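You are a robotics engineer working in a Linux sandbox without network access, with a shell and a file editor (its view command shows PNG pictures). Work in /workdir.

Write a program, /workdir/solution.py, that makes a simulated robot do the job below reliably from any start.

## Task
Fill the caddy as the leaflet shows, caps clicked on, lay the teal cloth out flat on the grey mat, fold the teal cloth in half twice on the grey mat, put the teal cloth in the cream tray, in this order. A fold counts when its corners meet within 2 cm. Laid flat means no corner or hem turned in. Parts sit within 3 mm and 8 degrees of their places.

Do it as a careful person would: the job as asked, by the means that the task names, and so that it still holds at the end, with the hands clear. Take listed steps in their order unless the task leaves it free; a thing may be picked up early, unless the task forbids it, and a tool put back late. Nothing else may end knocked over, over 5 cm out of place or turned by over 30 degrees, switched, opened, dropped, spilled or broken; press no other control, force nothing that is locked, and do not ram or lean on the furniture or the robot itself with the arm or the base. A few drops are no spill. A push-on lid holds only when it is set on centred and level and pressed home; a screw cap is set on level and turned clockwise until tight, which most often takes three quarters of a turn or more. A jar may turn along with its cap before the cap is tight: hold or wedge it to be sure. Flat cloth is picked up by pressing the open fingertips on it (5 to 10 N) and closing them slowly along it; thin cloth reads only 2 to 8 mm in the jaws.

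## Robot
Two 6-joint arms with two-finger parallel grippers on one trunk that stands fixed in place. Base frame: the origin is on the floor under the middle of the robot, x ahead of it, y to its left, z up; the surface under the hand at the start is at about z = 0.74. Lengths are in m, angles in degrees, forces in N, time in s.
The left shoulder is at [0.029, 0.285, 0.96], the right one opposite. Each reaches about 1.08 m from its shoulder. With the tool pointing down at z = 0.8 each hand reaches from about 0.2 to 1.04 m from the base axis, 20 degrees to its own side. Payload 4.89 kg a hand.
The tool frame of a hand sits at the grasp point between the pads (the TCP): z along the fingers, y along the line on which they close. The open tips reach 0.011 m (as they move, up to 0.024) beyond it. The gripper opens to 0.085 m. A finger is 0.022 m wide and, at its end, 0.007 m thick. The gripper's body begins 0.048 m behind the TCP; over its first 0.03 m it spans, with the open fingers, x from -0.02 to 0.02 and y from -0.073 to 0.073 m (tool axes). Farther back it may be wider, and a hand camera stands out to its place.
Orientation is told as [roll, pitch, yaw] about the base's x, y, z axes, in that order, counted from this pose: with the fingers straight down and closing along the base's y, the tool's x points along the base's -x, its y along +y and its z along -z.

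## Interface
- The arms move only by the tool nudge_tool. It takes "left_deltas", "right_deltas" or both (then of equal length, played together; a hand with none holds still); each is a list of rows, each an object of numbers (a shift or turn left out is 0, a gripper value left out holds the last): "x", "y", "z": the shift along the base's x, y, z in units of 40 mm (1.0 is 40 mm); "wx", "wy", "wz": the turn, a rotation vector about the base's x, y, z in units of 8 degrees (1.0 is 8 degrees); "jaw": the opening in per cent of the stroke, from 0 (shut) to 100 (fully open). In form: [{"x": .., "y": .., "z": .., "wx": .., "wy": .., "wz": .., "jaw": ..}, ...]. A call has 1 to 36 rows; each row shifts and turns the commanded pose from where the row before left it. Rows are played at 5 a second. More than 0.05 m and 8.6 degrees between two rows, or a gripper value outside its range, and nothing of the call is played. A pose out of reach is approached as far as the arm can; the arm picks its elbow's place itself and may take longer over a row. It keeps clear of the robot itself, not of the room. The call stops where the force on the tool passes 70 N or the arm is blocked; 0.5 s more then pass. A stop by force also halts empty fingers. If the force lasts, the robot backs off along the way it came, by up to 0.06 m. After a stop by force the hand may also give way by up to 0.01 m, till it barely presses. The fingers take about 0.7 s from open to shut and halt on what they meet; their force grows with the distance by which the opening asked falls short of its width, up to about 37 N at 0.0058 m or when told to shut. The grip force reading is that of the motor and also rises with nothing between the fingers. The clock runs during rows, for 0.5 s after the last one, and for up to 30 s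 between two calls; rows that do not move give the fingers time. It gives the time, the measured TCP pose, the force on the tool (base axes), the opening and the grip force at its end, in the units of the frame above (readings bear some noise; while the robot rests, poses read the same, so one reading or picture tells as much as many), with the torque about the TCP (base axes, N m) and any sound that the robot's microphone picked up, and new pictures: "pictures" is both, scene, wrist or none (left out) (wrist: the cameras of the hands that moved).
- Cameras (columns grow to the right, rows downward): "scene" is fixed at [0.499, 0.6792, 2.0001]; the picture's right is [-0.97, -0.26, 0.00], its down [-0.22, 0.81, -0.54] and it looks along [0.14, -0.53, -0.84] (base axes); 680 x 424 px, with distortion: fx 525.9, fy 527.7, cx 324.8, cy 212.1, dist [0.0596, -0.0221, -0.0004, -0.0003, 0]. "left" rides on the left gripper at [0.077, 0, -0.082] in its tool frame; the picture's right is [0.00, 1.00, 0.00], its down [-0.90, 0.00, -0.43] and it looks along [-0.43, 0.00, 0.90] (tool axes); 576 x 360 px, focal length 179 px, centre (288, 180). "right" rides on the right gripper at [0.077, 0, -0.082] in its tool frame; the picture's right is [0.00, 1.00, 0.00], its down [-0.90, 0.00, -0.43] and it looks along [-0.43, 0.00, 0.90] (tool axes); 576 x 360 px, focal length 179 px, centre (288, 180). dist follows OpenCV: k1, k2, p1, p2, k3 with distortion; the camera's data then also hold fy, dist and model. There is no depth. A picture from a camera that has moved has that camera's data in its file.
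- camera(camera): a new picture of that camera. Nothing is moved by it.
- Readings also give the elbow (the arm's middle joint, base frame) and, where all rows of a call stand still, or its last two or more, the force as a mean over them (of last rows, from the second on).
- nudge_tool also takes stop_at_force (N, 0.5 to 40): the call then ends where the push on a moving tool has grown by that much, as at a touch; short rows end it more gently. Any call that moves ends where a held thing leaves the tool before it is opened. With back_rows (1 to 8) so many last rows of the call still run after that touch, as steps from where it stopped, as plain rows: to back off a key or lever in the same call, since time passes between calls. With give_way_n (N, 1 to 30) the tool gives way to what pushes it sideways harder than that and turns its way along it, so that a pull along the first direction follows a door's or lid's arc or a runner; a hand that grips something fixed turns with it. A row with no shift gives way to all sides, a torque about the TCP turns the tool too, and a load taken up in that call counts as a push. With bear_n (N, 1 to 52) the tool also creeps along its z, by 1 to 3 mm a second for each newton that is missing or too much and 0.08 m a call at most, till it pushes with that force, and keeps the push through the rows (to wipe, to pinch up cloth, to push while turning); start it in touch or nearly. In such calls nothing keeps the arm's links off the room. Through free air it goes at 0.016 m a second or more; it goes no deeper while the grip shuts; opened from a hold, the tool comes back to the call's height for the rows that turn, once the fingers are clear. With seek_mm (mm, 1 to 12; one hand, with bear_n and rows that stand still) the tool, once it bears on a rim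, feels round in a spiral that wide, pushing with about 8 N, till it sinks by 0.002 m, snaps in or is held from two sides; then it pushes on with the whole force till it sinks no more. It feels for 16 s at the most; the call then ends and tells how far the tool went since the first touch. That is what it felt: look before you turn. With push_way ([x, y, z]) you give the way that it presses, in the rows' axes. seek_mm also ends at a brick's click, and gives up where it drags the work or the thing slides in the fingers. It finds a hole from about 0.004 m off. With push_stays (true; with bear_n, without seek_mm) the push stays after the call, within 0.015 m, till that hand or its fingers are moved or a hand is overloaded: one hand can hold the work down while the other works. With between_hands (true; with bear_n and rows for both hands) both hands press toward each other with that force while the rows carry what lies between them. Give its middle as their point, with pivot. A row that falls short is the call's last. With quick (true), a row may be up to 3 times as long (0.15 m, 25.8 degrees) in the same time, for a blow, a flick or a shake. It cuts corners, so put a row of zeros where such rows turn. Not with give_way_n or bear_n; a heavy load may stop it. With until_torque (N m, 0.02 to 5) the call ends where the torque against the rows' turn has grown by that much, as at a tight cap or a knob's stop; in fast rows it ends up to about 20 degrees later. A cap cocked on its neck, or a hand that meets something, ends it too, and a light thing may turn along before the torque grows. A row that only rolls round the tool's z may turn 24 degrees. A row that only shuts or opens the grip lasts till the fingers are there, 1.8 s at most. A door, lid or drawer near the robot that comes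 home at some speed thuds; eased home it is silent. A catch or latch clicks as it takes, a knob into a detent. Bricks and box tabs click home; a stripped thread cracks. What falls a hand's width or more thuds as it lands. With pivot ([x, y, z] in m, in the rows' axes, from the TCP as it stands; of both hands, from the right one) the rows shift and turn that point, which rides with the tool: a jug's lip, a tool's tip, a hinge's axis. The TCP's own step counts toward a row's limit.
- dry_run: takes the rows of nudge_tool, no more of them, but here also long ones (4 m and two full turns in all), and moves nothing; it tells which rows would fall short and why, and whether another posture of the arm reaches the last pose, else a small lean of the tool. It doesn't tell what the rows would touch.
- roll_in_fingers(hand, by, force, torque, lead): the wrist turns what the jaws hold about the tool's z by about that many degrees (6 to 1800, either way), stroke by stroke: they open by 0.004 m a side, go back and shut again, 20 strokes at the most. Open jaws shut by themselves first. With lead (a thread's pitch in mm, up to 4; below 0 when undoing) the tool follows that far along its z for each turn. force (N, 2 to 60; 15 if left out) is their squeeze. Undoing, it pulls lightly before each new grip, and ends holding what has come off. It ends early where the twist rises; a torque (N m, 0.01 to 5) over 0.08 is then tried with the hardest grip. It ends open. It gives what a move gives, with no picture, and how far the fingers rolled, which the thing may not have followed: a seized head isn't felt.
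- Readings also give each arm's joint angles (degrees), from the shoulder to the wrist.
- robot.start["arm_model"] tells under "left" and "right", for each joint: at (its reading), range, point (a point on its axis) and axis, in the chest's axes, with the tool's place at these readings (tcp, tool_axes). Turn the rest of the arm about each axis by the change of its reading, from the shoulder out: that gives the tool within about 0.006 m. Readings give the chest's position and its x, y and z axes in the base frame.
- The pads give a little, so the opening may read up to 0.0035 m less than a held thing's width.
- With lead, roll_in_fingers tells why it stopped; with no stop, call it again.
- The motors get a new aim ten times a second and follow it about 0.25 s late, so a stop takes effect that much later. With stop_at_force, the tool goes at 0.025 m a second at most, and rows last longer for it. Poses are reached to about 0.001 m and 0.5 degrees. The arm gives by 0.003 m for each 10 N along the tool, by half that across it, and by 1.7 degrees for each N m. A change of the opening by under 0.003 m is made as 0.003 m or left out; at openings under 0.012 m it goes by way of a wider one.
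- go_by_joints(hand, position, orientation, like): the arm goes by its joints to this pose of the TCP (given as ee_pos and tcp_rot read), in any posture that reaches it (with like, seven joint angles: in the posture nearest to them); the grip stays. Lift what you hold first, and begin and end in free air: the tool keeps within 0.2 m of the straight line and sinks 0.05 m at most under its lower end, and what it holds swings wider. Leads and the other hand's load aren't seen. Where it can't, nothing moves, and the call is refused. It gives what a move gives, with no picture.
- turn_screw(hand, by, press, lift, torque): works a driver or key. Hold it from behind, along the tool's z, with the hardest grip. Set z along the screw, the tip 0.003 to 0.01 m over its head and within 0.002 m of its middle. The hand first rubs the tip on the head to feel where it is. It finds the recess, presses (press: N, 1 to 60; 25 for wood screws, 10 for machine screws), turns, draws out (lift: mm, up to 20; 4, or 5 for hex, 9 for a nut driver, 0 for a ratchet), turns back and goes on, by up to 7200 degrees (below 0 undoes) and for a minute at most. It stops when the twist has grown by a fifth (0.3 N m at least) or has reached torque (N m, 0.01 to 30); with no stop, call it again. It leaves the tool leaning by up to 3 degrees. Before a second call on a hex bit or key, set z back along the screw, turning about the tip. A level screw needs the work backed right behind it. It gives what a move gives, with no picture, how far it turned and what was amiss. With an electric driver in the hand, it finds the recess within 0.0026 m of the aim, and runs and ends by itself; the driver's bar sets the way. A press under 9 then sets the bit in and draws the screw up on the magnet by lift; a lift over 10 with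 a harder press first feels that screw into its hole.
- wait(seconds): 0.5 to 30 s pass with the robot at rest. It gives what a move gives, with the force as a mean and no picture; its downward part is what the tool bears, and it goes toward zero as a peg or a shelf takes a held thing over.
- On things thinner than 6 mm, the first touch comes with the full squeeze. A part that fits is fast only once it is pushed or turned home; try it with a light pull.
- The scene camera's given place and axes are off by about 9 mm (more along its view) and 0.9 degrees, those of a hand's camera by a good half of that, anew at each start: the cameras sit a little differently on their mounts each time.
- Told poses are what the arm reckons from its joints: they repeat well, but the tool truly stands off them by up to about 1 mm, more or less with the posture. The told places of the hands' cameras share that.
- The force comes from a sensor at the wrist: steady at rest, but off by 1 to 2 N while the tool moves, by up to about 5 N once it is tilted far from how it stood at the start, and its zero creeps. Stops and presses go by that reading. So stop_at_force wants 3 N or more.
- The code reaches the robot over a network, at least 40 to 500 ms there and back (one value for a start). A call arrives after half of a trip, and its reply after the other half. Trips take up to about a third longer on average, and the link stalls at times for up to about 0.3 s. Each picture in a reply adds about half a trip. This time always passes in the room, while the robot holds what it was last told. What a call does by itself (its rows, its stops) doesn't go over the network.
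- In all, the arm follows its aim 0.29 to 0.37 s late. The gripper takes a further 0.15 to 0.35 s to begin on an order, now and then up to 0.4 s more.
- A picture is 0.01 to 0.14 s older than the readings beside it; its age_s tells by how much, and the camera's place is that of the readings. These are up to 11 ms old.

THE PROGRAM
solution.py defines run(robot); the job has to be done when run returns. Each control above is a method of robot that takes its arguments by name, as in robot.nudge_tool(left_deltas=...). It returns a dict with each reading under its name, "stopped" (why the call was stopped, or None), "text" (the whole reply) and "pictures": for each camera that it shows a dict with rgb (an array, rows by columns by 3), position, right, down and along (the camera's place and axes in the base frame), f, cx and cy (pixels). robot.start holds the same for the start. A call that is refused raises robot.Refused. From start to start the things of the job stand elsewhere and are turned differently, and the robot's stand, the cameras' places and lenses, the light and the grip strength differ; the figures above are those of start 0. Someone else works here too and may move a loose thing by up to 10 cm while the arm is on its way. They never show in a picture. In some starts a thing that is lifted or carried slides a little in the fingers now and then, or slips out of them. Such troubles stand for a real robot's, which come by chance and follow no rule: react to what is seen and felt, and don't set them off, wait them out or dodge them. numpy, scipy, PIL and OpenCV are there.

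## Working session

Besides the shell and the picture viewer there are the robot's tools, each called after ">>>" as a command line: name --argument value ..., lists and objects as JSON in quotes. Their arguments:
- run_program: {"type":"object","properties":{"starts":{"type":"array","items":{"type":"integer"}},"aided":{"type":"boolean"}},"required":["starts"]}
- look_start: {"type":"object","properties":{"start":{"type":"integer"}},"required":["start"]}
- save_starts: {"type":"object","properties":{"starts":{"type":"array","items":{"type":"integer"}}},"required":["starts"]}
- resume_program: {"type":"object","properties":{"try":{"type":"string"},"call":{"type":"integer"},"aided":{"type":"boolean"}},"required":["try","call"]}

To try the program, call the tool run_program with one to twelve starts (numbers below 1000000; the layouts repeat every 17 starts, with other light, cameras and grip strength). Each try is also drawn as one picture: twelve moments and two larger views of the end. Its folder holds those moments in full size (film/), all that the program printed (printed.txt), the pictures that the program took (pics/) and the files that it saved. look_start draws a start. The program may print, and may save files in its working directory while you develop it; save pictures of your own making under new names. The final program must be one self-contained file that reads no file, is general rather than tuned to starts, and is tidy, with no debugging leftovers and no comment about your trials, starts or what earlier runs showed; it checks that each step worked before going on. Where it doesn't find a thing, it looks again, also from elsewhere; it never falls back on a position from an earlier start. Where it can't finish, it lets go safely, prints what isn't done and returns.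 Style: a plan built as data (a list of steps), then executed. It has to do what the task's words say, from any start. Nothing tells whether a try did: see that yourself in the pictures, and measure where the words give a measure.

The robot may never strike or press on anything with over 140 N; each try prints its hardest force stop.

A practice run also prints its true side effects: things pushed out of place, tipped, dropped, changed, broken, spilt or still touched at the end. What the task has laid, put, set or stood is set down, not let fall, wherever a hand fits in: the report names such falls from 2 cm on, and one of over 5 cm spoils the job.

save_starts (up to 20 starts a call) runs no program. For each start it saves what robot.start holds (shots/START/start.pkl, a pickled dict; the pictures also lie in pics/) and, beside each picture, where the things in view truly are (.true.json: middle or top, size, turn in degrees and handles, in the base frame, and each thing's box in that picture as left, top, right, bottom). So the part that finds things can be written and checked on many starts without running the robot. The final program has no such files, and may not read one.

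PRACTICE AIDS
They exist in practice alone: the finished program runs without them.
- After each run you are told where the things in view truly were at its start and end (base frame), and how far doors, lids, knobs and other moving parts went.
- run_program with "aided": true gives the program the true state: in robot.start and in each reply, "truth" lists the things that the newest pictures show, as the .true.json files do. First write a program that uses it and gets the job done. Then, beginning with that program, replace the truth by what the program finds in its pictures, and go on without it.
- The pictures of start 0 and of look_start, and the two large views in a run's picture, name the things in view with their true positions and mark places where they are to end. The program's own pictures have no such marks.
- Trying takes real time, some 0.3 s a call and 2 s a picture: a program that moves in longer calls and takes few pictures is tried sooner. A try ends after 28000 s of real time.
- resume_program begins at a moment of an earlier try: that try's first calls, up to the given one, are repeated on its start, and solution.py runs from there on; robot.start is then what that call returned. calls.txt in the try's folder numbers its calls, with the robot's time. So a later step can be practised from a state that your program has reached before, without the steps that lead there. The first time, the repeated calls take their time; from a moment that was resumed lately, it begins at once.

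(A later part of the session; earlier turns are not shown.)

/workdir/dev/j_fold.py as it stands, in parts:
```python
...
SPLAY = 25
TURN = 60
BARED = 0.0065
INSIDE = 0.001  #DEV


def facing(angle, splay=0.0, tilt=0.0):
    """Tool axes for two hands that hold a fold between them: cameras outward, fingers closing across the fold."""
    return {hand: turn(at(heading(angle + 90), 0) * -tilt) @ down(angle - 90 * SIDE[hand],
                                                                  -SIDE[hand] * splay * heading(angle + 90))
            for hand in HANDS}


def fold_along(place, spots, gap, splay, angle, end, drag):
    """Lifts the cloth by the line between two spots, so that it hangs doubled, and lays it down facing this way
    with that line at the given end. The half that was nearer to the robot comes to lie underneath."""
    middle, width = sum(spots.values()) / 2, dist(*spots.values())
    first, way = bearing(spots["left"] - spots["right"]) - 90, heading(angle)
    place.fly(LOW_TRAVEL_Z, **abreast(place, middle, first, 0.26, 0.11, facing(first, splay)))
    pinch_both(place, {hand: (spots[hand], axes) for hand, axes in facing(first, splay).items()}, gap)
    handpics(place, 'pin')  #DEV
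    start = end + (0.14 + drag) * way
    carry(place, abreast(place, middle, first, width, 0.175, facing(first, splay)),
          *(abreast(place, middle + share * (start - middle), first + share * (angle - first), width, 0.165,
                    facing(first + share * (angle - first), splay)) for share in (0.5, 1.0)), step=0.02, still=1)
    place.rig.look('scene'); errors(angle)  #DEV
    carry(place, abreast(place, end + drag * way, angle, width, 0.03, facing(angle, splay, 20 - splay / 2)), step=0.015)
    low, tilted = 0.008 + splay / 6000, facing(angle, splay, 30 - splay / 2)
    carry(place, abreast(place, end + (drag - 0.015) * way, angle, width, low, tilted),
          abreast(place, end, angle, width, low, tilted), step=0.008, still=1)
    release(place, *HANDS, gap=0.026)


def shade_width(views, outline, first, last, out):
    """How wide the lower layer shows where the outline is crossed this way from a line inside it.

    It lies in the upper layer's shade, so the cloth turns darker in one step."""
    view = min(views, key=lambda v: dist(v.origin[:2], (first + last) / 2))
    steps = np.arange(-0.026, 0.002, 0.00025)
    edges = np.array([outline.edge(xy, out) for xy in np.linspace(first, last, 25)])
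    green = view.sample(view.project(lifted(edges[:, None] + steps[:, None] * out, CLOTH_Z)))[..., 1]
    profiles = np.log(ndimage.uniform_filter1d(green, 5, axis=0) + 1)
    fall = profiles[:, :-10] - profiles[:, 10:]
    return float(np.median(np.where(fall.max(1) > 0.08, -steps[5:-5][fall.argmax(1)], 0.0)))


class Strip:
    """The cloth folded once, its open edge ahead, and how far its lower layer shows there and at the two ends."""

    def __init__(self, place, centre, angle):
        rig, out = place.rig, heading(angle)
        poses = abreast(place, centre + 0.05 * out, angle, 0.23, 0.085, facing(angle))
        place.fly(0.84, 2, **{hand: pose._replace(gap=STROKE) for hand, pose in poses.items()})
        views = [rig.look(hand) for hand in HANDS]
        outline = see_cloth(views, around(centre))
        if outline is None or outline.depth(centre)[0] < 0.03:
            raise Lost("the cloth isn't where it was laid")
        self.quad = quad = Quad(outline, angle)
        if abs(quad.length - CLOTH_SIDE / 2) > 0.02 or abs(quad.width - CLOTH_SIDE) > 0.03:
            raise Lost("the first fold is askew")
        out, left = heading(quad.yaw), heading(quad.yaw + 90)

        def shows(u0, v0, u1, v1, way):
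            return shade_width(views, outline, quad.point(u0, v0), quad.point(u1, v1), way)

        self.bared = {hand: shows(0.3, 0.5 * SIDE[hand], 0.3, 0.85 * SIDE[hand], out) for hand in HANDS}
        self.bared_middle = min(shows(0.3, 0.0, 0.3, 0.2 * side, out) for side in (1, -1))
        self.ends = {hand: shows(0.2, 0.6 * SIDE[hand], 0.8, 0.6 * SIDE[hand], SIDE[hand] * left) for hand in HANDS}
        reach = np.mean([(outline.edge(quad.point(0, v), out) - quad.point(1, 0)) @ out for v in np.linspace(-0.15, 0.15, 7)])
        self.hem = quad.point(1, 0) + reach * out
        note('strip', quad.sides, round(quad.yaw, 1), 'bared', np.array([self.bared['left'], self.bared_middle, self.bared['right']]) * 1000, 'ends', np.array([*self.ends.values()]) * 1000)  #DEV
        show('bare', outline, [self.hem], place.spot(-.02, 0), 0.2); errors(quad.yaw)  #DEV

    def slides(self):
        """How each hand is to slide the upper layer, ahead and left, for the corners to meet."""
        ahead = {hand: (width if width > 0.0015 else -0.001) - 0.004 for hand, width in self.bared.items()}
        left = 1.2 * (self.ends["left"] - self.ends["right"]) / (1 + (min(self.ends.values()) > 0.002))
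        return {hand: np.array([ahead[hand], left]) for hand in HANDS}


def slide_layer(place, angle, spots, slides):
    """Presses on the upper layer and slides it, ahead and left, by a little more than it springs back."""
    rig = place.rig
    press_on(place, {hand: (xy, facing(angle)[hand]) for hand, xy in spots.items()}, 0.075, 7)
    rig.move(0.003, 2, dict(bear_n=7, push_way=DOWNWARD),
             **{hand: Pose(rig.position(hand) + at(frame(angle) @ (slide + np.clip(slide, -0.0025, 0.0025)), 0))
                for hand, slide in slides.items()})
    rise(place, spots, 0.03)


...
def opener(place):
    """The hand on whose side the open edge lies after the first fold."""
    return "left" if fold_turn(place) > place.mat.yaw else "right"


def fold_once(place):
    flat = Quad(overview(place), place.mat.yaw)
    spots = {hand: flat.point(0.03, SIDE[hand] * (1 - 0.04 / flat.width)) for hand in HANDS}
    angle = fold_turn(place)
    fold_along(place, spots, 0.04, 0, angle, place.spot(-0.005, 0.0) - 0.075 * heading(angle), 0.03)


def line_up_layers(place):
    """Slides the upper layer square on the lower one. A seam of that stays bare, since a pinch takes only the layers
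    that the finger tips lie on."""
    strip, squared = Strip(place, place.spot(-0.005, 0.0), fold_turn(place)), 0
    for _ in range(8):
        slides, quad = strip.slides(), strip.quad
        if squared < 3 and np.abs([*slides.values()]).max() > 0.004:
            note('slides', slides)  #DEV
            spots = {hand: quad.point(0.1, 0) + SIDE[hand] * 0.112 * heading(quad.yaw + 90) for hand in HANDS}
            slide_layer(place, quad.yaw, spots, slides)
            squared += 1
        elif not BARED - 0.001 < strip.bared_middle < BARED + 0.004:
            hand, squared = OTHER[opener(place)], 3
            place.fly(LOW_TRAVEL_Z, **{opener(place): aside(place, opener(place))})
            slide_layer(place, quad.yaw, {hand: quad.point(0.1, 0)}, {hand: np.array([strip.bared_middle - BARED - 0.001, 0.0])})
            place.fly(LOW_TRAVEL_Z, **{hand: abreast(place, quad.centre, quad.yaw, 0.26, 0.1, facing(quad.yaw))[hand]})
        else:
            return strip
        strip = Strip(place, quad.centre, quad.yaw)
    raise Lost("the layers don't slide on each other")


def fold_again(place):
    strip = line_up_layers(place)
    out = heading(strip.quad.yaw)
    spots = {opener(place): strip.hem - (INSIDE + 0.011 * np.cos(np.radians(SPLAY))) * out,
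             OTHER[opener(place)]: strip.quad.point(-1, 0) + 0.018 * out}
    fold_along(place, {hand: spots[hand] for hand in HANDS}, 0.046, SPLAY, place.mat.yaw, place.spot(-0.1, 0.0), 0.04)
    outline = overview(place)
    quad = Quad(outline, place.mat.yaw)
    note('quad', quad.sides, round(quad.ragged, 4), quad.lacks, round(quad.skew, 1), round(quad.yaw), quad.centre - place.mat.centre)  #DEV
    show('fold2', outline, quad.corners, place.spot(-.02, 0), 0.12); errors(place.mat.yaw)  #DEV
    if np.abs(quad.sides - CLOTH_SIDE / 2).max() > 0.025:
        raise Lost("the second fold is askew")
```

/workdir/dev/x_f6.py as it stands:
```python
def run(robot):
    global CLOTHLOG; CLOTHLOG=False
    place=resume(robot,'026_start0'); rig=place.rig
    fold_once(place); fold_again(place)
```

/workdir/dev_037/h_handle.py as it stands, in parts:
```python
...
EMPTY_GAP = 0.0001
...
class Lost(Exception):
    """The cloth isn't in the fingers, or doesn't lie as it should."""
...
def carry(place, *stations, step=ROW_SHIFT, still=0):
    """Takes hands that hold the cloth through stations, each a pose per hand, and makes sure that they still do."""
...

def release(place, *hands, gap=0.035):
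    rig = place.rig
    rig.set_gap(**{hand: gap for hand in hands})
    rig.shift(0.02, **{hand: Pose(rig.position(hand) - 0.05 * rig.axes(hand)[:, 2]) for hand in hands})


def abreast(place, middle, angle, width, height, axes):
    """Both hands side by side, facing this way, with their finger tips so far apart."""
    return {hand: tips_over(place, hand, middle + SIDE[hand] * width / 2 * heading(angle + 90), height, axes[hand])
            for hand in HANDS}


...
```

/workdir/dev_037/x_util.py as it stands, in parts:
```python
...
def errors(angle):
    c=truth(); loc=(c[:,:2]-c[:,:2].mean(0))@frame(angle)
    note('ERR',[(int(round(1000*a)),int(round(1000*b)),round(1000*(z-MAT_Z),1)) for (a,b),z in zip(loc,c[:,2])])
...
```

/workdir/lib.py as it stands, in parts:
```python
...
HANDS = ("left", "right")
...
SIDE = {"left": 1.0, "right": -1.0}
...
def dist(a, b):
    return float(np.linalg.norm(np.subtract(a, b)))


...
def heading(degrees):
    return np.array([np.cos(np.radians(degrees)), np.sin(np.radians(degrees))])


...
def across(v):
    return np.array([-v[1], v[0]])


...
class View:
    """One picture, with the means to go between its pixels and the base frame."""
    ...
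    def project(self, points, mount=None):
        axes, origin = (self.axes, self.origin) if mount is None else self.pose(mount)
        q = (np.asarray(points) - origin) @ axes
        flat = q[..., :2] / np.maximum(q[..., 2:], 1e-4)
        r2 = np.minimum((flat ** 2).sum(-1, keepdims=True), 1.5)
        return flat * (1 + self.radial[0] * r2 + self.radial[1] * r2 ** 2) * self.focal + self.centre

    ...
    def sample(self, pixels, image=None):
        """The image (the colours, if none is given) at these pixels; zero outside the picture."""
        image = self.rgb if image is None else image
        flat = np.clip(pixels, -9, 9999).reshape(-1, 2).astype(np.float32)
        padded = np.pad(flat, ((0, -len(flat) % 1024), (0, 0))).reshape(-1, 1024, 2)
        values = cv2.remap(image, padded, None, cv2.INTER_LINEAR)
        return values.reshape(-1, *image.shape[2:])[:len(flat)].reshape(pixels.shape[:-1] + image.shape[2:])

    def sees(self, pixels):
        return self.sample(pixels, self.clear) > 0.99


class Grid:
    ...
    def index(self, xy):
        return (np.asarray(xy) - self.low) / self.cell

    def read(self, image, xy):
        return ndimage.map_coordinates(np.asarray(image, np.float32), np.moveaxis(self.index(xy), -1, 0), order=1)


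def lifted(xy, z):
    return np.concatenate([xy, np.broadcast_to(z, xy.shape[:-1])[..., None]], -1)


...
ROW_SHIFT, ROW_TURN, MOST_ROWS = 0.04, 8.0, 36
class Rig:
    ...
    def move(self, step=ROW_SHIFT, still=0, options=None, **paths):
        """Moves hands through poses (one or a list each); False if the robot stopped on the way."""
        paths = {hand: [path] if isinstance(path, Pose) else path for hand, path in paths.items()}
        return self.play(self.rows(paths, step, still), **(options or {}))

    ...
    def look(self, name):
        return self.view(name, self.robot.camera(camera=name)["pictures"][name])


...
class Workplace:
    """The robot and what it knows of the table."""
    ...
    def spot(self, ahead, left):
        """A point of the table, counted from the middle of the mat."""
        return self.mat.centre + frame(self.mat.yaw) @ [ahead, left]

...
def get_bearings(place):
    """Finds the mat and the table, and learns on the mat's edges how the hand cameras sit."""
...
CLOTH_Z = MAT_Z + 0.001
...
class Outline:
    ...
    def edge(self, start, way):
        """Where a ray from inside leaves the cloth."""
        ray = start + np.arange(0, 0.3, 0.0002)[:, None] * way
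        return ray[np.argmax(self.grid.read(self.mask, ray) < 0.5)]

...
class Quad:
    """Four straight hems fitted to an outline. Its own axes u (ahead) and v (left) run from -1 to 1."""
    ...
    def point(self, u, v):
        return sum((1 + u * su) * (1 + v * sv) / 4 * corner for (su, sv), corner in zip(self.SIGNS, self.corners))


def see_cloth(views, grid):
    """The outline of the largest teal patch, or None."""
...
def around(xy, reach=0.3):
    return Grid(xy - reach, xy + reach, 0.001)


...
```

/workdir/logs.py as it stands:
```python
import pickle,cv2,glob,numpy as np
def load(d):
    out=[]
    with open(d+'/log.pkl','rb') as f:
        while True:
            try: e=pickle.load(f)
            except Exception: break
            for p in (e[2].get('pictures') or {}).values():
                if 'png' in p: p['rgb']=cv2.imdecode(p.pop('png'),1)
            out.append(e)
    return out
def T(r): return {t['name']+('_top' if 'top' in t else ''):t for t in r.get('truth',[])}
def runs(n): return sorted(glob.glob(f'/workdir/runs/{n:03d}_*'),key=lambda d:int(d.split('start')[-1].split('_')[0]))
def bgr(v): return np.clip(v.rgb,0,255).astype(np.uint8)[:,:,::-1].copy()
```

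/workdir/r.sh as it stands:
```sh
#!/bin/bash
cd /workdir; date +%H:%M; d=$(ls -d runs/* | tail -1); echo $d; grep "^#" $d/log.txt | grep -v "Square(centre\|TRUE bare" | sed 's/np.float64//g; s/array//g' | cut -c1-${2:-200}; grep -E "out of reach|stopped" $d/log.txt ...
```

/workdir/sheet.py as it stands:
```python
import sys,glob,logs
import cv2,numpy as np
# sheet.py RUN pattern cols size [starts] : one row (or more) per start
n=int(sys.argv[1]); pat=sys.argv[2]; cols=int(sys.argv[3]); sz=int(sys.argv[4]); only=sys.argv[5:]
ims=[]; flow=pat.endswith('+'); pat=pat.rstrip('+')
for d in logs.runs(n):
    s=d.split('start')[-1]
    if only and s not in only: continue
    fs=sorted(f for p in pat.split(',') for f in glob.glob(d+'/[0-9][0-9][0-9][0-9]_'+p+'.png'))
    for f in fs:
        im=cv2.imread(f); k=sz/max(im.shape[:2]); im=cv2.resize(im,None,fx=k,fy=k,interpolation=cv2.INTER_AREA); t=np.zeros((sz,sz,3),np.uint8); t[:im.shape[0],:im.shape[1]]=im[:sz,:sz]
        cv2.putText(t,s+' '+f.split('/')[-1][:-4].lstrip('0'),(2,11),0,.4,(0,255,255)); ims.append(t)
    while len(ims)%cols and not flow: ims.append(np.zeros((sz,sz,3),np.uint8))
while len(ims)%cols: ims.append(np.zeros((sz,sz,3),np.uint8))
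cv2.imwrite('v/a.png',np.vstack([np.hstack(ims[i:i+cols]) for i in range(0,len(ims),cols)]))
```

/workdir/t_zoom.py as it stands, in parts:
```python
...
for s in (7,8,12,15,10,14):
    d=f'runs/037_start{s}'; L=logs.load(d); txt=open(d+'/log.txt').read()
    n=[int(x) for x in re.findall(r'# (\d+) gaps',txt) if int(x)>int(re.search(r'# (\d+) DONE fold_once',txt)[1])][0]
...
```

View /workdir/v/a.png

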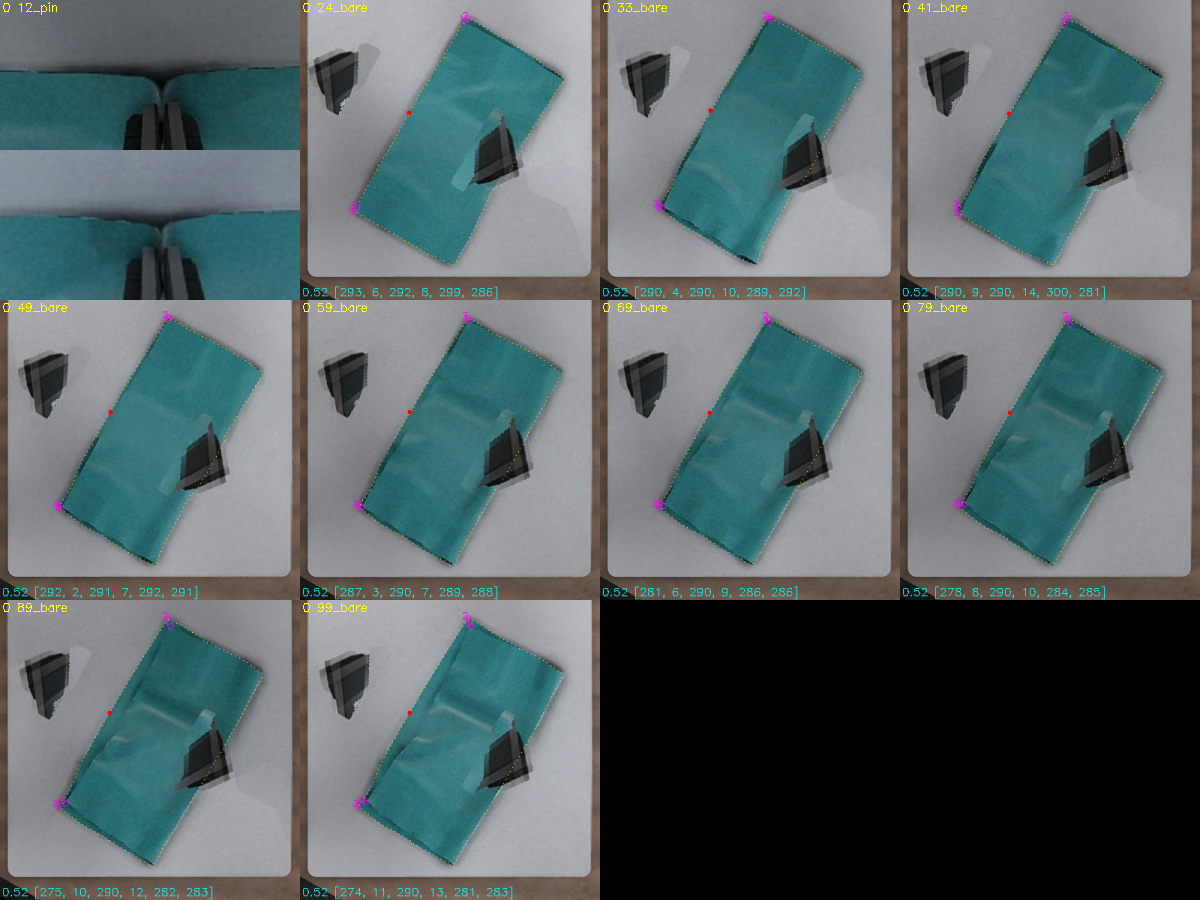

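```bash
cd /workdir; cat > t_prof.py <<'E'
import logs,cv2,numpy as np,sys,re
from lib import *
def views_at(d,calls,base):
    L=logs.load('runs/'+d); B=logs.load('runs/'+base)
    class Fake:
        start=B[0][2]; n=0
        def __getattr__(s,name):
            def call(**k):
                s.n+=1; return B[s.n][2]
            return call
    place=Workplace(Fake()); get_bearings(place)
    for c in calls:
        out=[]
        for k in c:
            h,p=list(L[k][2]['pictures'].items())[0]
            gap=[L[j][2][h+'_finger_gap'] for j in range(k+1) if h+'_finger_gap' in L[j][2]][-1]
            out.append(View(p,place.rig.cameras[h],gap))
        yield place,out
if __name__=='__main__':
  rows=[]
  for place,vs in views_at('039_start0',[(c-1,c) for c in (24,33,49,59,69,79,99)],'026_start0'):
    o=see_cloth(vs,around(place.mat.centre)); q=Quad(o,60); out=heading(q.yaw); left=across(out)
    b,a=np.meshgrid(np.arange(-.16,.16,.0004),np.arange(.008,-.035,-.0004))
    xy=q.point(1,0)+a[...,None]*out+b[...,None]*left
    rows.append(np.hstack([np.clip((v.sample(v.project(lifted(xy,CLOTH_Z)))[...,1]-50)*2.6,0,255) for v in vs]))
  cv2.imwrite('v/a.png',np.vstack(rows).astype(np.uint8))
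E
python3 t_prof.py >/dev/null
```

```text
(no output)
```

View /workdir/v/a.png

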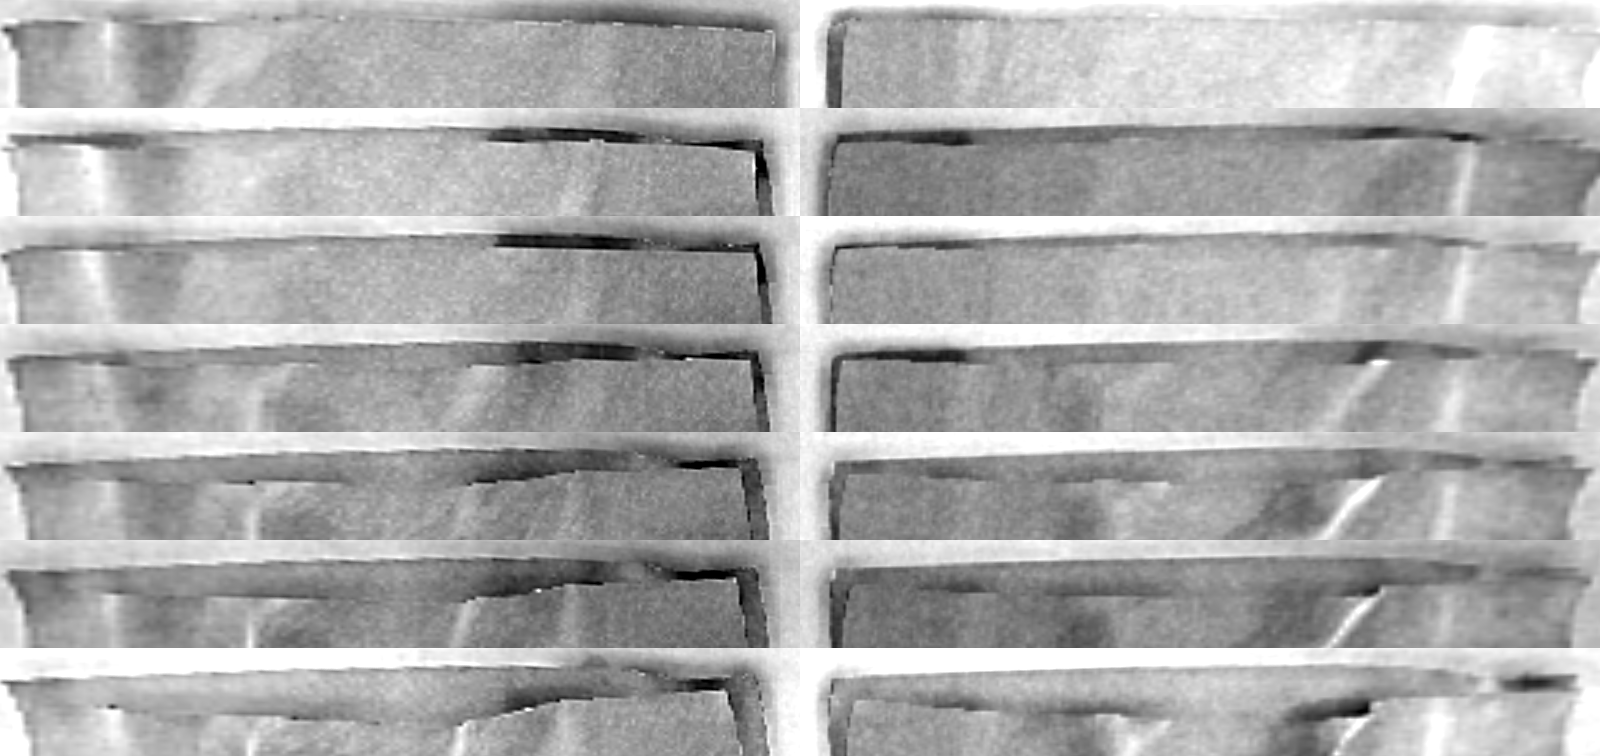

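```bash
cd /workdir; cat > t_dp.py <<'E'
from t_prof import *
def shade_line(views, outline, first, last, out):
    steps = np.arange(0.0, 0.022, 0.0005)
    edges = np.array([outline.edge(xy, out) for xy in np.linspace(first, last, int(dist(first, last) / 0.002))])
    edges = ndimage.gaussian_filter1d(edges, 1.5, axis=0, mode="nearest")
    rise, weights = 0.0, 1e-9
    for view in views:
        inner, outer = (view.project(lifted(edges[:, None] - (steps[:, None] + s) * out, CLOTH_Z)) for s in (0.001, -0.001))
        weight = view.sees(inner) / np.linalg.norm(lifted(edges, CLOTH_Z) - view.origin, axis=1)[:, None] ** 4
        rise, weights = rise + weight * np.log((view.sample(inner)[..., 1] + 1) / (view.sample(outer)[..., 1] + 1)), weights + weight
    score = np.clip(rise / weights, -0.0, 0.2) - 0.04 * (steps < 0.0035) * (steps > 0.001)
    bend = 0.04 * ((steps[:, None] - steps) / 0.0005) ** 2
    totals = [score[0]]
    for row in score[1:]:
        totals.append(row + (totals[-1] - bend).max(1))
    line = [np.argmax(totals[-1])]
    for total in totals[-2::-1]:
        line.append(np.argmax(total - bend[line[-1]]))
    shade_line.score=score
    return steps[line[::-1]]
rows=[]
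def add(vs,place,ang):
    o=see_cloth(vs,around(place.mat.centre)); q=Quad(o,ang); out=heading(q.yaw); left=across(out)
    c=o.edge(place.mat.centre,out) if len(vs)==1 else None
    f,l=(q.point(.3,-.92),q.point(.3,.92))
    w=shade_line(vs,o,f,l,out); sc=shade_line.score
    im=cv2.cvtColor(cv2.resize(np.clip(sc.T*900+40,0,255).astype(np.uint8),None,fx=3,fy=2,interpolation=cv2.INTER_NEAREST),cv2.COLOR_GRAY2BGR)
    for i,x in enumerate(w): im[int(x/.0005*2),i*3]=(0,0,255)
    t=np.zeros((92,520,3),np.uint8); t[:im.shape[0],:im.shape[1]]=im[:,:520]; n=len(w)
    cv2.putText(t,' '.join(f'{1000*w[int(n*k)]:.0f}' for k in (.1,.5,.9)),(415,50),0,.5,(0,255,255)); rows.append(t)
for d,cs in (('039_start0',(24,33,41,49,59,69,79,89,99)),('038_start0',(24,32,40,48,56,72))):
    for place,vs in views_at(d,[(c-1,c) for c in cs],'026_start0'): add(vs,place,60)
for s,cs in ((7,(138,147,156)),(8,(201,210,219)),(10,(215,224,233)),(12,(242,251)),(14,(324,333)),(15,(164,173,182))):
    d=f'037_start{s}'
    for place,vs in views_at(d,[(c,) for c in cs],d): add(vs,place,60 if s==8 else -60)
while len(rows)%3: rows.append(rows[0]*0)
cv2.imwrite('v/a.png',np.vstack([np.hstack(rows[i:i+3]) for i in range(0,len(rows),3)]))
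E
python3 t_dp.py >/dev/null
```

```text
(no output)
```

View /workdir/v/a.png

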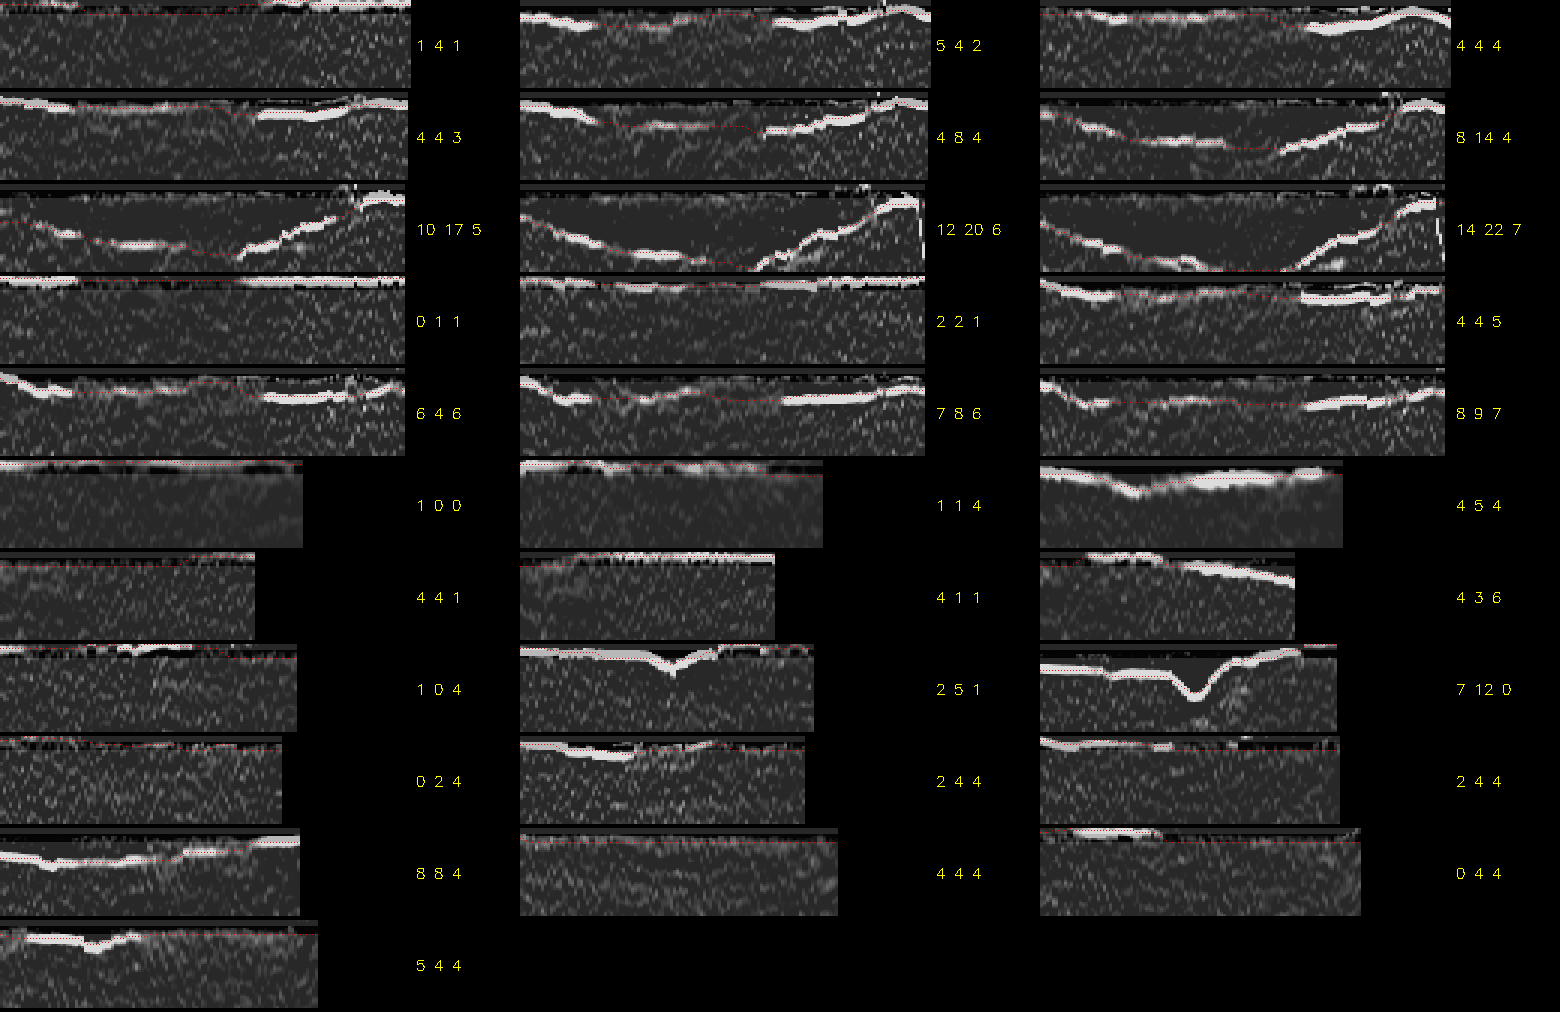

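```bash
cd /workdir; python3 - <<'E'
p='dev/j_fold.py'; s=open(p).read()
a=s.index('def shade_width'); b=s.index('class Strip')
s=s[:a]+'''def bared_widths(views, outline, first, last, out):
    """How wide the lower layer shows along the edge that lies this way from a line inside the outline.

    The upper layer's hem is traced as a smooth line by the shade that it casts here and there."""
    steps = np.arange(0.0, 0.025, 0.0005)
    edges = np.array([outline.edge(xy, out) for xy in np.linspace(first, last, int(dist(first, last) / 0.002))])
    edges = ndimage.gaussian_filter1d(edges, 1.5, axis=0, mode="nearest")
    contrast, weights = 0.0, 1e-9
    for view in views:
        inner, outer = (view.project(lifted(edges[:, None] - (steps[:, None] + s) * out, CLOTH_Z)) for s in (0.001, -0.001))
        weight = view.sees(inner) / np.linalg.norm(lifted(edges, CLOTH_Z) - view.origin, axis=1)[:, None] ** 4
        contrast = contrast + weight * np.log((view.sample(inner)[..., 1] + 1) / (view.sample(outer)[..., 1] + 1))
        weights = weights + weight
    score = np.clip(contrast / weights - np.where(steps < 0.0035, 0.06, 0.035), 0, 0.2) - 0.3 * steps
    bend = 0.03 * ((steps[:, None] - steps) / 0.0005) ** 2
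    totals = [score[0]]
    for row in score[1:]:
        totals.append(row + (totals[-1] - bend).max(1))
    line = [np.argmax(totals[-1])]
    for total in totals[-2::-1]:
        line.append(np.argmax(total - bend[line[-1]]))
    return steps[line[::-1]]


'''+s[b:]
a=s.index('        def shows('); b=s.index('        reach = np.mean')
s=s[:a]+'''        stretches = np.array_split(bared_widths(views, outline, quad.point(0.3, 0.9), quad.point(0.3, -0.9), out), 5)
        self.bared, self.bared_middle = dict(left=stretches[0].mean(), right=stretches[-1].mean()), stretches[2].mean()
        self.ends = {hand: bared_widths(views, outline, quad.point(0.8, 0.6 * SIDE[hand]), quad.point(0.0, 0.6 * SIDE[hand]),
                                        SIDE[hand] * left)[:8].mean() for hand in HANDS}
'''+s[b:]
s=s.replace('left = 1.2 * (self.ends["left"] - self.ends["right"]) / (1 + (min(self.ends.values()) > 0.002))','left = (self.ends["left"] - self.ends["right"]) / (1 + (min(self.ends.values()) > 0.002))')
s=s.replace('(slide + np.clip(slide, -0.0025, 0.0025))','(slide + np.clip(slide, -SPRING_BACK, SPRING_BACK))').replace('BARED = 0.0065\n','BARED = 0.0065\nSPRING_BACK = np.array([0.0025, 0.001])\n')
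s=s.replace('for hand, xy in spots.items()}, 0.075, 7)','for hand, xy in spots.items()}, 0.06, 7)').replace('quad.point(0.1, 0)','quad.point(0.2, 0)').replace('squared < 3','squared < 2').replace('OTHER[opener(place)], 3','OTHER[opener(place)], 2')
s=s.replace("strip.bared_middle - BARED - 0.001, 0.0","strip.bared_middle - BARED, 0.0").replace("BARED - 0.001 < strip.bared_middle < BARED + 0.004","BARED - 0.0015 < strip.bared_middle < BARED + 0.003")
open(p,'w').write(s)
E
./mk.sh dev/x_util.py dev/x_f6.py
```

```text
(no output)
```

>>> resume_program --try "026_start0" --call 115 --aided true

```text
start 0: the program ran to its end; ended at 373 s after 104 calls; force stops 0; side effects: none; picture: runs/040_start0/film.png
truly, at the start (base frame, m): screen spray bottle middle [0.654, -0.381, 0.782], turned 124.0 degrees; alcohol bottle middle [0.73, -0.501, 0.777], turned -164.0 degrees; lens polish bottle middle [0.801, -0.609, 0.773], turned 133.0 degrees; swab tube middle [0.616, -0.477, 0.767], turned 176.0 degrees; air blower middle [0.594, -0.42, 0.781], turned 178.0 degrees; lens brush middle [0.623, -0.571, 0.775], turned 166.0 degrees; cleaning putty pot middle [0.713, -0.299, 0.761], turned -2.0 degrees; blue bottle cap middle [0.676, -0.571, 0.75], turned -111.0 degrees; red bottle cap middle [0.653, -0.274, 0.75], turned -124.0 degrees; green bottle cap middle [0.721, -0.375, 0.75], turned 146.0 degrees; teal cloth middle [0.644, 0.278, 0.756], its own corners [[0.587, 0.367, 0.769], [0.637, 0.315, 0.741], [0.737, 0.243, 0.741], [0.649, 0.371, 0.741]], 27% lying open; grey mat top [0.783, -0.035, 0.742], turned -90.0 degrees; cream tray top [0.931, 0.306, 0.744], turned -95.0 degrees; cleaning caddy middle [0.866, -0.375, 0.75], turned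 -90.0 degrees; cream tray middle [0.931, 0.306, 0.751], turned -95.0 degrees
truly, at the end (base frame, m): screen spray bottle middle [0.654, -0.381, 0.782], turned 124.0 degrees; alcohol bottle middle [0.73, -0.501, 0.777], turned -164.0 degrees; lens polish bottle middle [0.801, -0.609, 0.773], turned 133.0 degrees; swab tube middle [0.616, -0.477, 0.767], turned 176.0 degrees; air blower middle [0.594, -0.42, 0.781], turned 178.0 degrees; lens brush middle [0.623, -0.571, 0.775], turned 166.0 degrees; cleaning putty pot middle [0.713, -0.299, 0.761], turned -2.0 degrees; blue bottle cap middle [0.676, -0.571, 0.75], turned -111.0 degrees; red bottle cap middle [0.653, -0.274, 0.75], turned -124.0 degrees; green bottle cap middle [0.721, -0.375, 0.75], turned 146.0 degrees; teal cloth middle [0.772, -0.047, 0.746], its own corners [[0.679, 0.087, 0.743], [0.929, -0.056, 0.743], [0.922, -0.087, 0.75], [0.678, 0.076, 0.743]], 49% lying open; grey mat top [0.783, -0.035, 0.742], turned -90.0 degrees; cream tray top [0.931, 0.306, 0.744], turned -95.0 degrees; leaflet middle [1.093, -0.217, 0.873], turned -102.0 degrees; cleaning caddy middle [0.866, -0.375, 0.75], turned -90.0 degrees; cream tray middle [0.931, 0.306, 0.751], turned -95.0 degrees
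CRASH 
    try: _run(SPY)
         ~~~~^^^^^
  File "solution.py", line 1837, in run
    fold_once(place); fold_again(place)
                      ~~~~~~~~~~^^^^^^^
  File "solution.py", line 1702, in fold_again
    strip = line_up_layers(place)
  File "solution.py", line 1698, in line_up_layers
    raise Lost("the layers don't slide on each other")
<run_path>.Lost: the layers don't slide on each other

real 176
```

```bash
cd /workdir; ./r.sh 'bare,pin,fold2' 6 260
```

```text
06:59
runs/040_start0
# 10 g
# 16 E
# 24 s
# 24 E
# 34 s
# 34 E
# 44 s
# 44 E
# 54 s
# 54 E
# 64 s
# 64 E
# 74 s
# 74 E
# 84 s
# 84 E
# 94 s
# 94 E
# 104 
# 104 
# 104 
```

View /workdir/v/a.png

```text
read_image /workdir/v/a.png failed: ret.returncode=1, ret.stderr=b'convert: the picture is 78000x300 pixels; each side may be at most 4096\n'
```

```bash
cd /workdir; sed -i 's/cut -c1-${2:-200}/cut -c1-200/; s/${3:-4} ${4:-300}/${2:-4} ${3:-300}/' r.sh; ./r.sh 'bare,pin,fold2' 5 310
```

```text
06:59
runs/040_start0
# 10 gaps {'left': (0.0029, 4.6), 'right': (0.0029, 6.7)}
# 16 ERR [(3, 148, (31.0)), (3, -144, (38.0)), (-5, -147, (38.0)), (-2, 143, (31.0))]
# 24 strip [0.1432 0.2898 0.1507 0.2971] 59.9 bared [2.5185 3.0577 3.5   ] ends [2.    2.125]
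# 24 ERR [(9, 150, (1.0)), (11, -143, (1.0)), (-19, -150, (6.0)), (-1, 143, (1.0))]
# 34 strip [0.1409 0.2898 0.146  0.2964] 60.0 bared [2.0556 3.3462 3.5   ] ends [0.     2.5625]
# 34 ERR [(9, 150, (1.0)), (11, -142, (1.0)), (-19, -151, (7.0)), (-1, 143, (1.0))]
# 44 strip [0.1411 0.2902 0.145  0.2953] 59.7 bared [2.1111 3.1346 3.5   ] ends [2.5    2.3125]
# 44 ERR [(8, 149, (1.0)), (11, -142, (1.0)), (-19, -150, (7.0)), (-1, 143, (1.0))]
# 54 strip [0.1398 0.2902 0.1445 0.2956] 59.6 bared [2.1852 2.7885 3.5   ] ends [0.9375 0.625 ]
# 54 ERR [(8, 148, (1.0)), (12, -141, (1.0)), (-19, -150, (7.0)), (-1, 143, (1.0))]
# 64 strip [0.1395 0.2911 0.1444 0.2944] 59.4 bared [1.7222 3.5    3.5   ] ends [1.9375 2.5625]
# 64 ERR [(8, 148, (1.0)), (13, -141, (1.0)), (-18, -150, (7.0)), (-2, 143, (1.0))]
# 74 strip [0.1382 0.2918 0.1446 0.2941] 59.5 bared [2.4259 2.8654 3.5   ] ends [2.3125 1.3125]
# 74 ERR [(8, 148, (1.0)), (12, -141, (1.0)), (-19, -150, (8.0)), (-2, 143, (1.0))]
# 84 strip [0.1394 0.291  0.1437 0.2947] 59.4 bared [2.037  2.9038 3.5   ] ends [2. 1.]
# 84 ERR [(8, 148, (1.0)), (12, -141, (1.0)), (-18, -150, (8.0)), (-2, 143, (1.0))]
# 94 strip [0.1401 0.2912 0.1437 0.2944] 59.5 bared [2.3889 2.6346 3.4231] ends [0.     0.9375]
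# 94 ERR [(8, 148, (1.0)), (12, -140, (1.0)), (-18, -150, (8.0)), (-2, 143, (1.0))]
# 104 strip [0.1397 0.2911 0.1434 0.2945] 59.5 bared [2.6667 2.8654 3.5   ] ends [0.     1.3125]
# 104 ERR [(8, 148, (1.0)), (12, -140, (1.0)), (-18, -150, (8.0)), (-2, 143, (1.0))]
# 104 Traceback (most recent call last):
```

View /workdir/v/a.png

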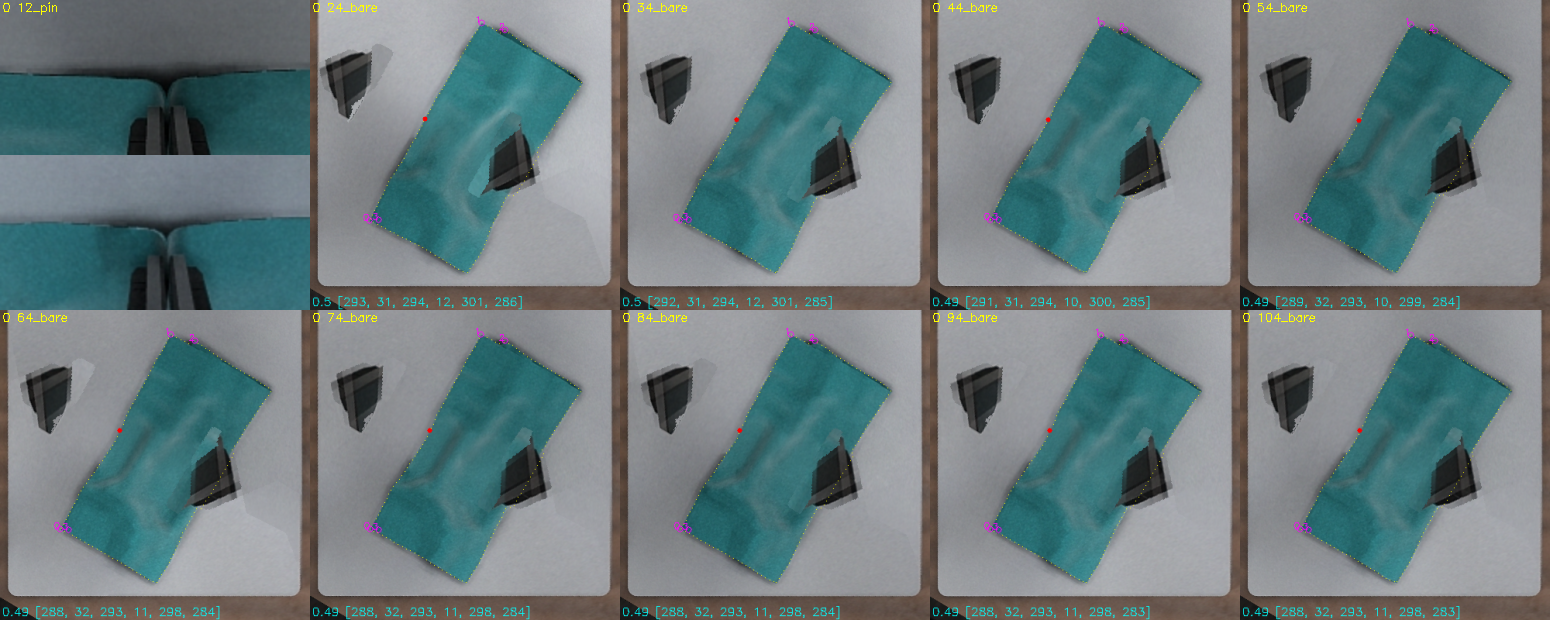

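```bash
cd /workdir; python3 - <<'E'
p='dev/j_fold.py'; s=open(p).read()
a=s.index('    start = end + (0.14 + drag) * way'); b=s.index('    release(place, *HANDS, gap=0.026)')
s=s[:a]+'''    start = end + (0.14 + drag) * way
    carry(place, abreast(place, middle, first, width, 0.165, facing(first, splay)),
          *(abreast(place, middle + share * (start - middle), first + share * (angle - first), width, 0.16,
                    facing(first + share * (angle - first), splay)) for share in (0.5, 1.0)), step=0.02, still=1)
    place.rig.look('scene'); errors(angle)  #DEV
    low = 0.008 + splay / 6000
    way_down = ((0.14 + drag, 0.14, 0), (0.125, 0.105, 0), (0.035, 0.03, 20 - splay / 2), (0.02, low, 30 - splay / 2),
                (0.0, low, 30 - splay / 2))
    stations = [abreast(place, end + ahead * way, angle, width, height, facing(angle, splay, tilt))
                for ahead, height, tilt in way_down]
    sweep(place, stations[:3], step=0.015)
    sweep(place, stations[3:], step=0.008, still=1)
'''+s[b:]
s=s.replace('''    score = np.clip(contrast / weights - np.where(steps < 0.0035, 0.06, 0.035), 0, 0.2) - 0.3 * steps
''','''    contrast = ndimage.uniform_filter1d(contrast / weights, 3, axis=0)
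    score = np.clip(contrast - np.where(steps < 0.0035, 0.06, 0.035), 0, 0.2) - 0.3 * steps + 0.008 * (steps == 0)
''')
s=s.replace("place.spot(-0.005, 0.0) - 0.075 * heading(angle), 0.03)","place.spot(STRIP_AHEAD, 0.0) - 0.075 * heading(angle), 0.05)").replace("Strip(place, place.spot(-0.005, 0.0),","Strip(place, place.spot(STRIP_AHEAD, 0.0),").replace("TURN = 60\n","TURN = 60\nSTRIP_AHEAD = -0.018\n")
s=s.replace("place.spot(-0.1, 0.0), 0.04)","place.spot(-0.11, 0.0), 0.06)")
s=s.replace("(width if width > 0.0015 else -0.001)","(width if width > 0.0015 else -0.002)")
s=s.replace("squared < 2","squared < 3").replace("OTHER[opener(place)], 2","OTHER[opener(place)], 3").replace("for _ in range(8):\n        slides","for _ in range(7):\n        slides")
open(p,'w').write(s)
p='dev/g_cloth.py'; s=open(p).read()
p='dev/h_handle.py'; s=open(p).read()
s=s.replace('''def release(place''','''def sweep(place, stations, step=ROW_SHIFT, still=0):
    """Like carry, but without a halt at the stations."""
    rig = place.rig
    if not rig.move(step, still, **{hand: [poses[hand] for poses in stations] for hand in stations[0]}):
        carry(place, stations[-1], step=step, still=still)
    if any(rig.gap(hand) < EMPTY_GAP for hand in stations[0]):
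        raise Lost("the cloth slipped from the fingers")


def release(place''')
open(p,'w').write(s)
E
./mk.sh dev/x_util.py dev/x_f6.py
```

```text
(no output)
```

>>> resume_program --try "026_start0" --call 115 --aided true

```text
start 0: the program ran to its end; ended at 334 s after 70 calls; force stops 0; side effects: none; picture: runs/041_start0/film.png
truly, at the start (base frame, m): screen spray bottle middle [0.654, -0.381, 0.782], turned 124.0 degrees; alcohol bottle middle [0.73, -0.501, 0.777], turned -164.0 degrees; lens polish bottle middle [0.801, -0.609, 0.773], turned 133.0 degrees; swab tube middle [0.616, -0.477, 0.767], turned 176.0 degrees; air blower middle [0.594, -0.42, 0.781], turned 178.0 degrees; lens brush middle [0.623, -0.571, 0.775], turned 166.0 degrees; cleaning putty pot middle [0.713, -0.299, 0.761], turned -2.0 degrees; blue bottle cap middle [0.676, -0.571, 0.75], turned -111.0 degrees; red bottle cap middle [0.653, -0.274, 0.75], turned -124.0 degrees; green bottle cap middle [0.721, -0.375, 0.75], turned 146.0 degrees; teal cloth middle [0.644, 0.278, 0.756], its own corners [[0.587, 0.367, 0.769], [0.637, 0.315, 0.741], [0.737, 0.243, 0.741], [0.649, 0.371, 0.741]], 27% lying open; grey mat top [0.783, -0.035, 0.742], turned -90.0 degrees; cream tray top [0.931, 0.306, 0.744], turned -95.0 degrees; cleaning caddy middle [0.866, -0.375, 0.75], turned -90.0 degrees; cream tray middle [0.931, 0.306, 0.751], turned -95.0 degrees
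truly, at the end (base frame, m): screen spray bottle middle [0.654, -0.381, 0.782], turned 124.0 degrees; alcohol bottle middle [0.73, -0.501, 0.777], turned -164.0 degrees; lens polish bottle middle [0.801, -0.609, 0.773], turned 133.0 degrees; swab tube middle [0.616, -0.477, 0.767], turned 176.0 degrees; air blower middle [0.594, -0.42, 0.781], turned 178.0 degrees; lens brush middle [0.623, -0.571, 0.775], turned 166.0 degrees; cleaning putty pot middle [0.713, -0.299, 0.761], turned -2.0 degrees; blue bottle cap middle [0.676, -0.571, 0.75], turned -111.0 degrees; red bottle cap middle [0.653, -0.274, 0.75], turned -124.0 degrees; green bottle cap middle [0.721, -0.375, 0.75], turned 146.0 degrees; teal cloth middle [0.75, -0.066, 0.752], its own corners [[0.801, 0.024, 0.743], [0.796, 0.034, 0.746], [0.796, -0.09, 0.743], [0.839, -0.048, 0.743]], 33% lying open; grey mat top [0.783, -0.035, 0.742], turned -90.0 degrees; cream tray top [0.931, 0.306, 0.744], turned -95.0 degrees; cleaning caddy middle [0.866, -0.375, 0.75], turned -90.0 degrees; cream tray middle [0.931, 0.306, 0.751], turned -95.0 degrees; leaflet middle [1.093, -0.217, 0.873], turned -102.0 degrees
CRASH Traceback (most recent call last):
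  File "solution.py", line 1894, in run
    try: _run(SPY)
         ~~~~^^^^^
  File "solution.py", line 1851, in run
    fold_once(place); fold_again(place)
                      ~~~~~~~~~~^^^^^^^
  File "solution.py", line 1726, in fold_again
    raise Lost("the second fold is askew")
<run_path>.Lost: the second fold is askew

real 202
```

```bash
cd /workdir; ./r.sh 'bare,pin,fold2' 6 260
```

```text
07:04
runs/041_start0
# 10 gaps {'left': (0.0029, 7.7), 'right': (0.0023, 15.0)}
# 16 ERR [(6, 148, (28.0)), (-2, -145, (34.0)), (-3, -146, (33.0)), (-1, 143, (27.0))]
# 23 strip [0.1483 0.2945 0.1488 0.2966] 60.1 bared [0.7037 0.     1.7692] ends [1.125 3.5  ]
# 23 ERR [(0, 149, (9.0)), (0, -144, (8.0)), (-1, -149, (7.0)), (1, 145, (5.0))]
# 23 slides {'left': ([-0.006 , -0.0024]), 'right': ([-0.0022, -0.0024])}
# 31 strip [0.1493 0.2934 0.1492 0.2965] 60.0 bared [4.7407 2.8269 3.5962] ends [4.     2.3125]
# 31 ERR [(-4, 146, (11.0)), (-1, -146, (8.0)), (3, -147, (7.0)), (2, 147, (6.0))]
# 41 strip [0.1489 0.2928 0.1496 0.2961] 60.2 bared [5.     4.0769 4.5577] ends [4.    3.875]
# 41 ERR [(-4, 146, (11.0)), (0, -144, (7.0)), (1, -149, (7.0)), (3, 146, (6.0))]
# 51 strip [0.1487 0.294  0.1501 0.2962] 60.2 bared [5.  5.5 4.5] ends [3.9375 3.4375]
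# 51 ERR [(-3, 145, (11.0)), (-1, -143, (7.0)), (1, -148, (7.0)), (3, 147, (6.0))]
# 57 gaps {'left': (0.0023, 7.5), 'right': (0.002, 36.7)}
# 63 ERR [(12, 41, (33.0)), (57, 46, (40.0)), (-61, -71, (1.0)), (-9, -16, (1.0))]
# 70 quad [0.1429 0.1305 0.2278 0.2372] 0.0344 [-0.0008  0.0031  0.0081  0.0676] 26.7 -14 [-0.0393 -0.0236]
# 70 TRUE fold2 0.0277 0.33 [11, 124, 60, 81, 114, 92] [1 4 1 1] 0.777
# 70 ERR [(-7, 44, (1.0)), (-12, 54, (4.0)), (-12, -70, (1.0)), (31, -28, (1.0))]
# 70 Traceback (most recent call last):
```

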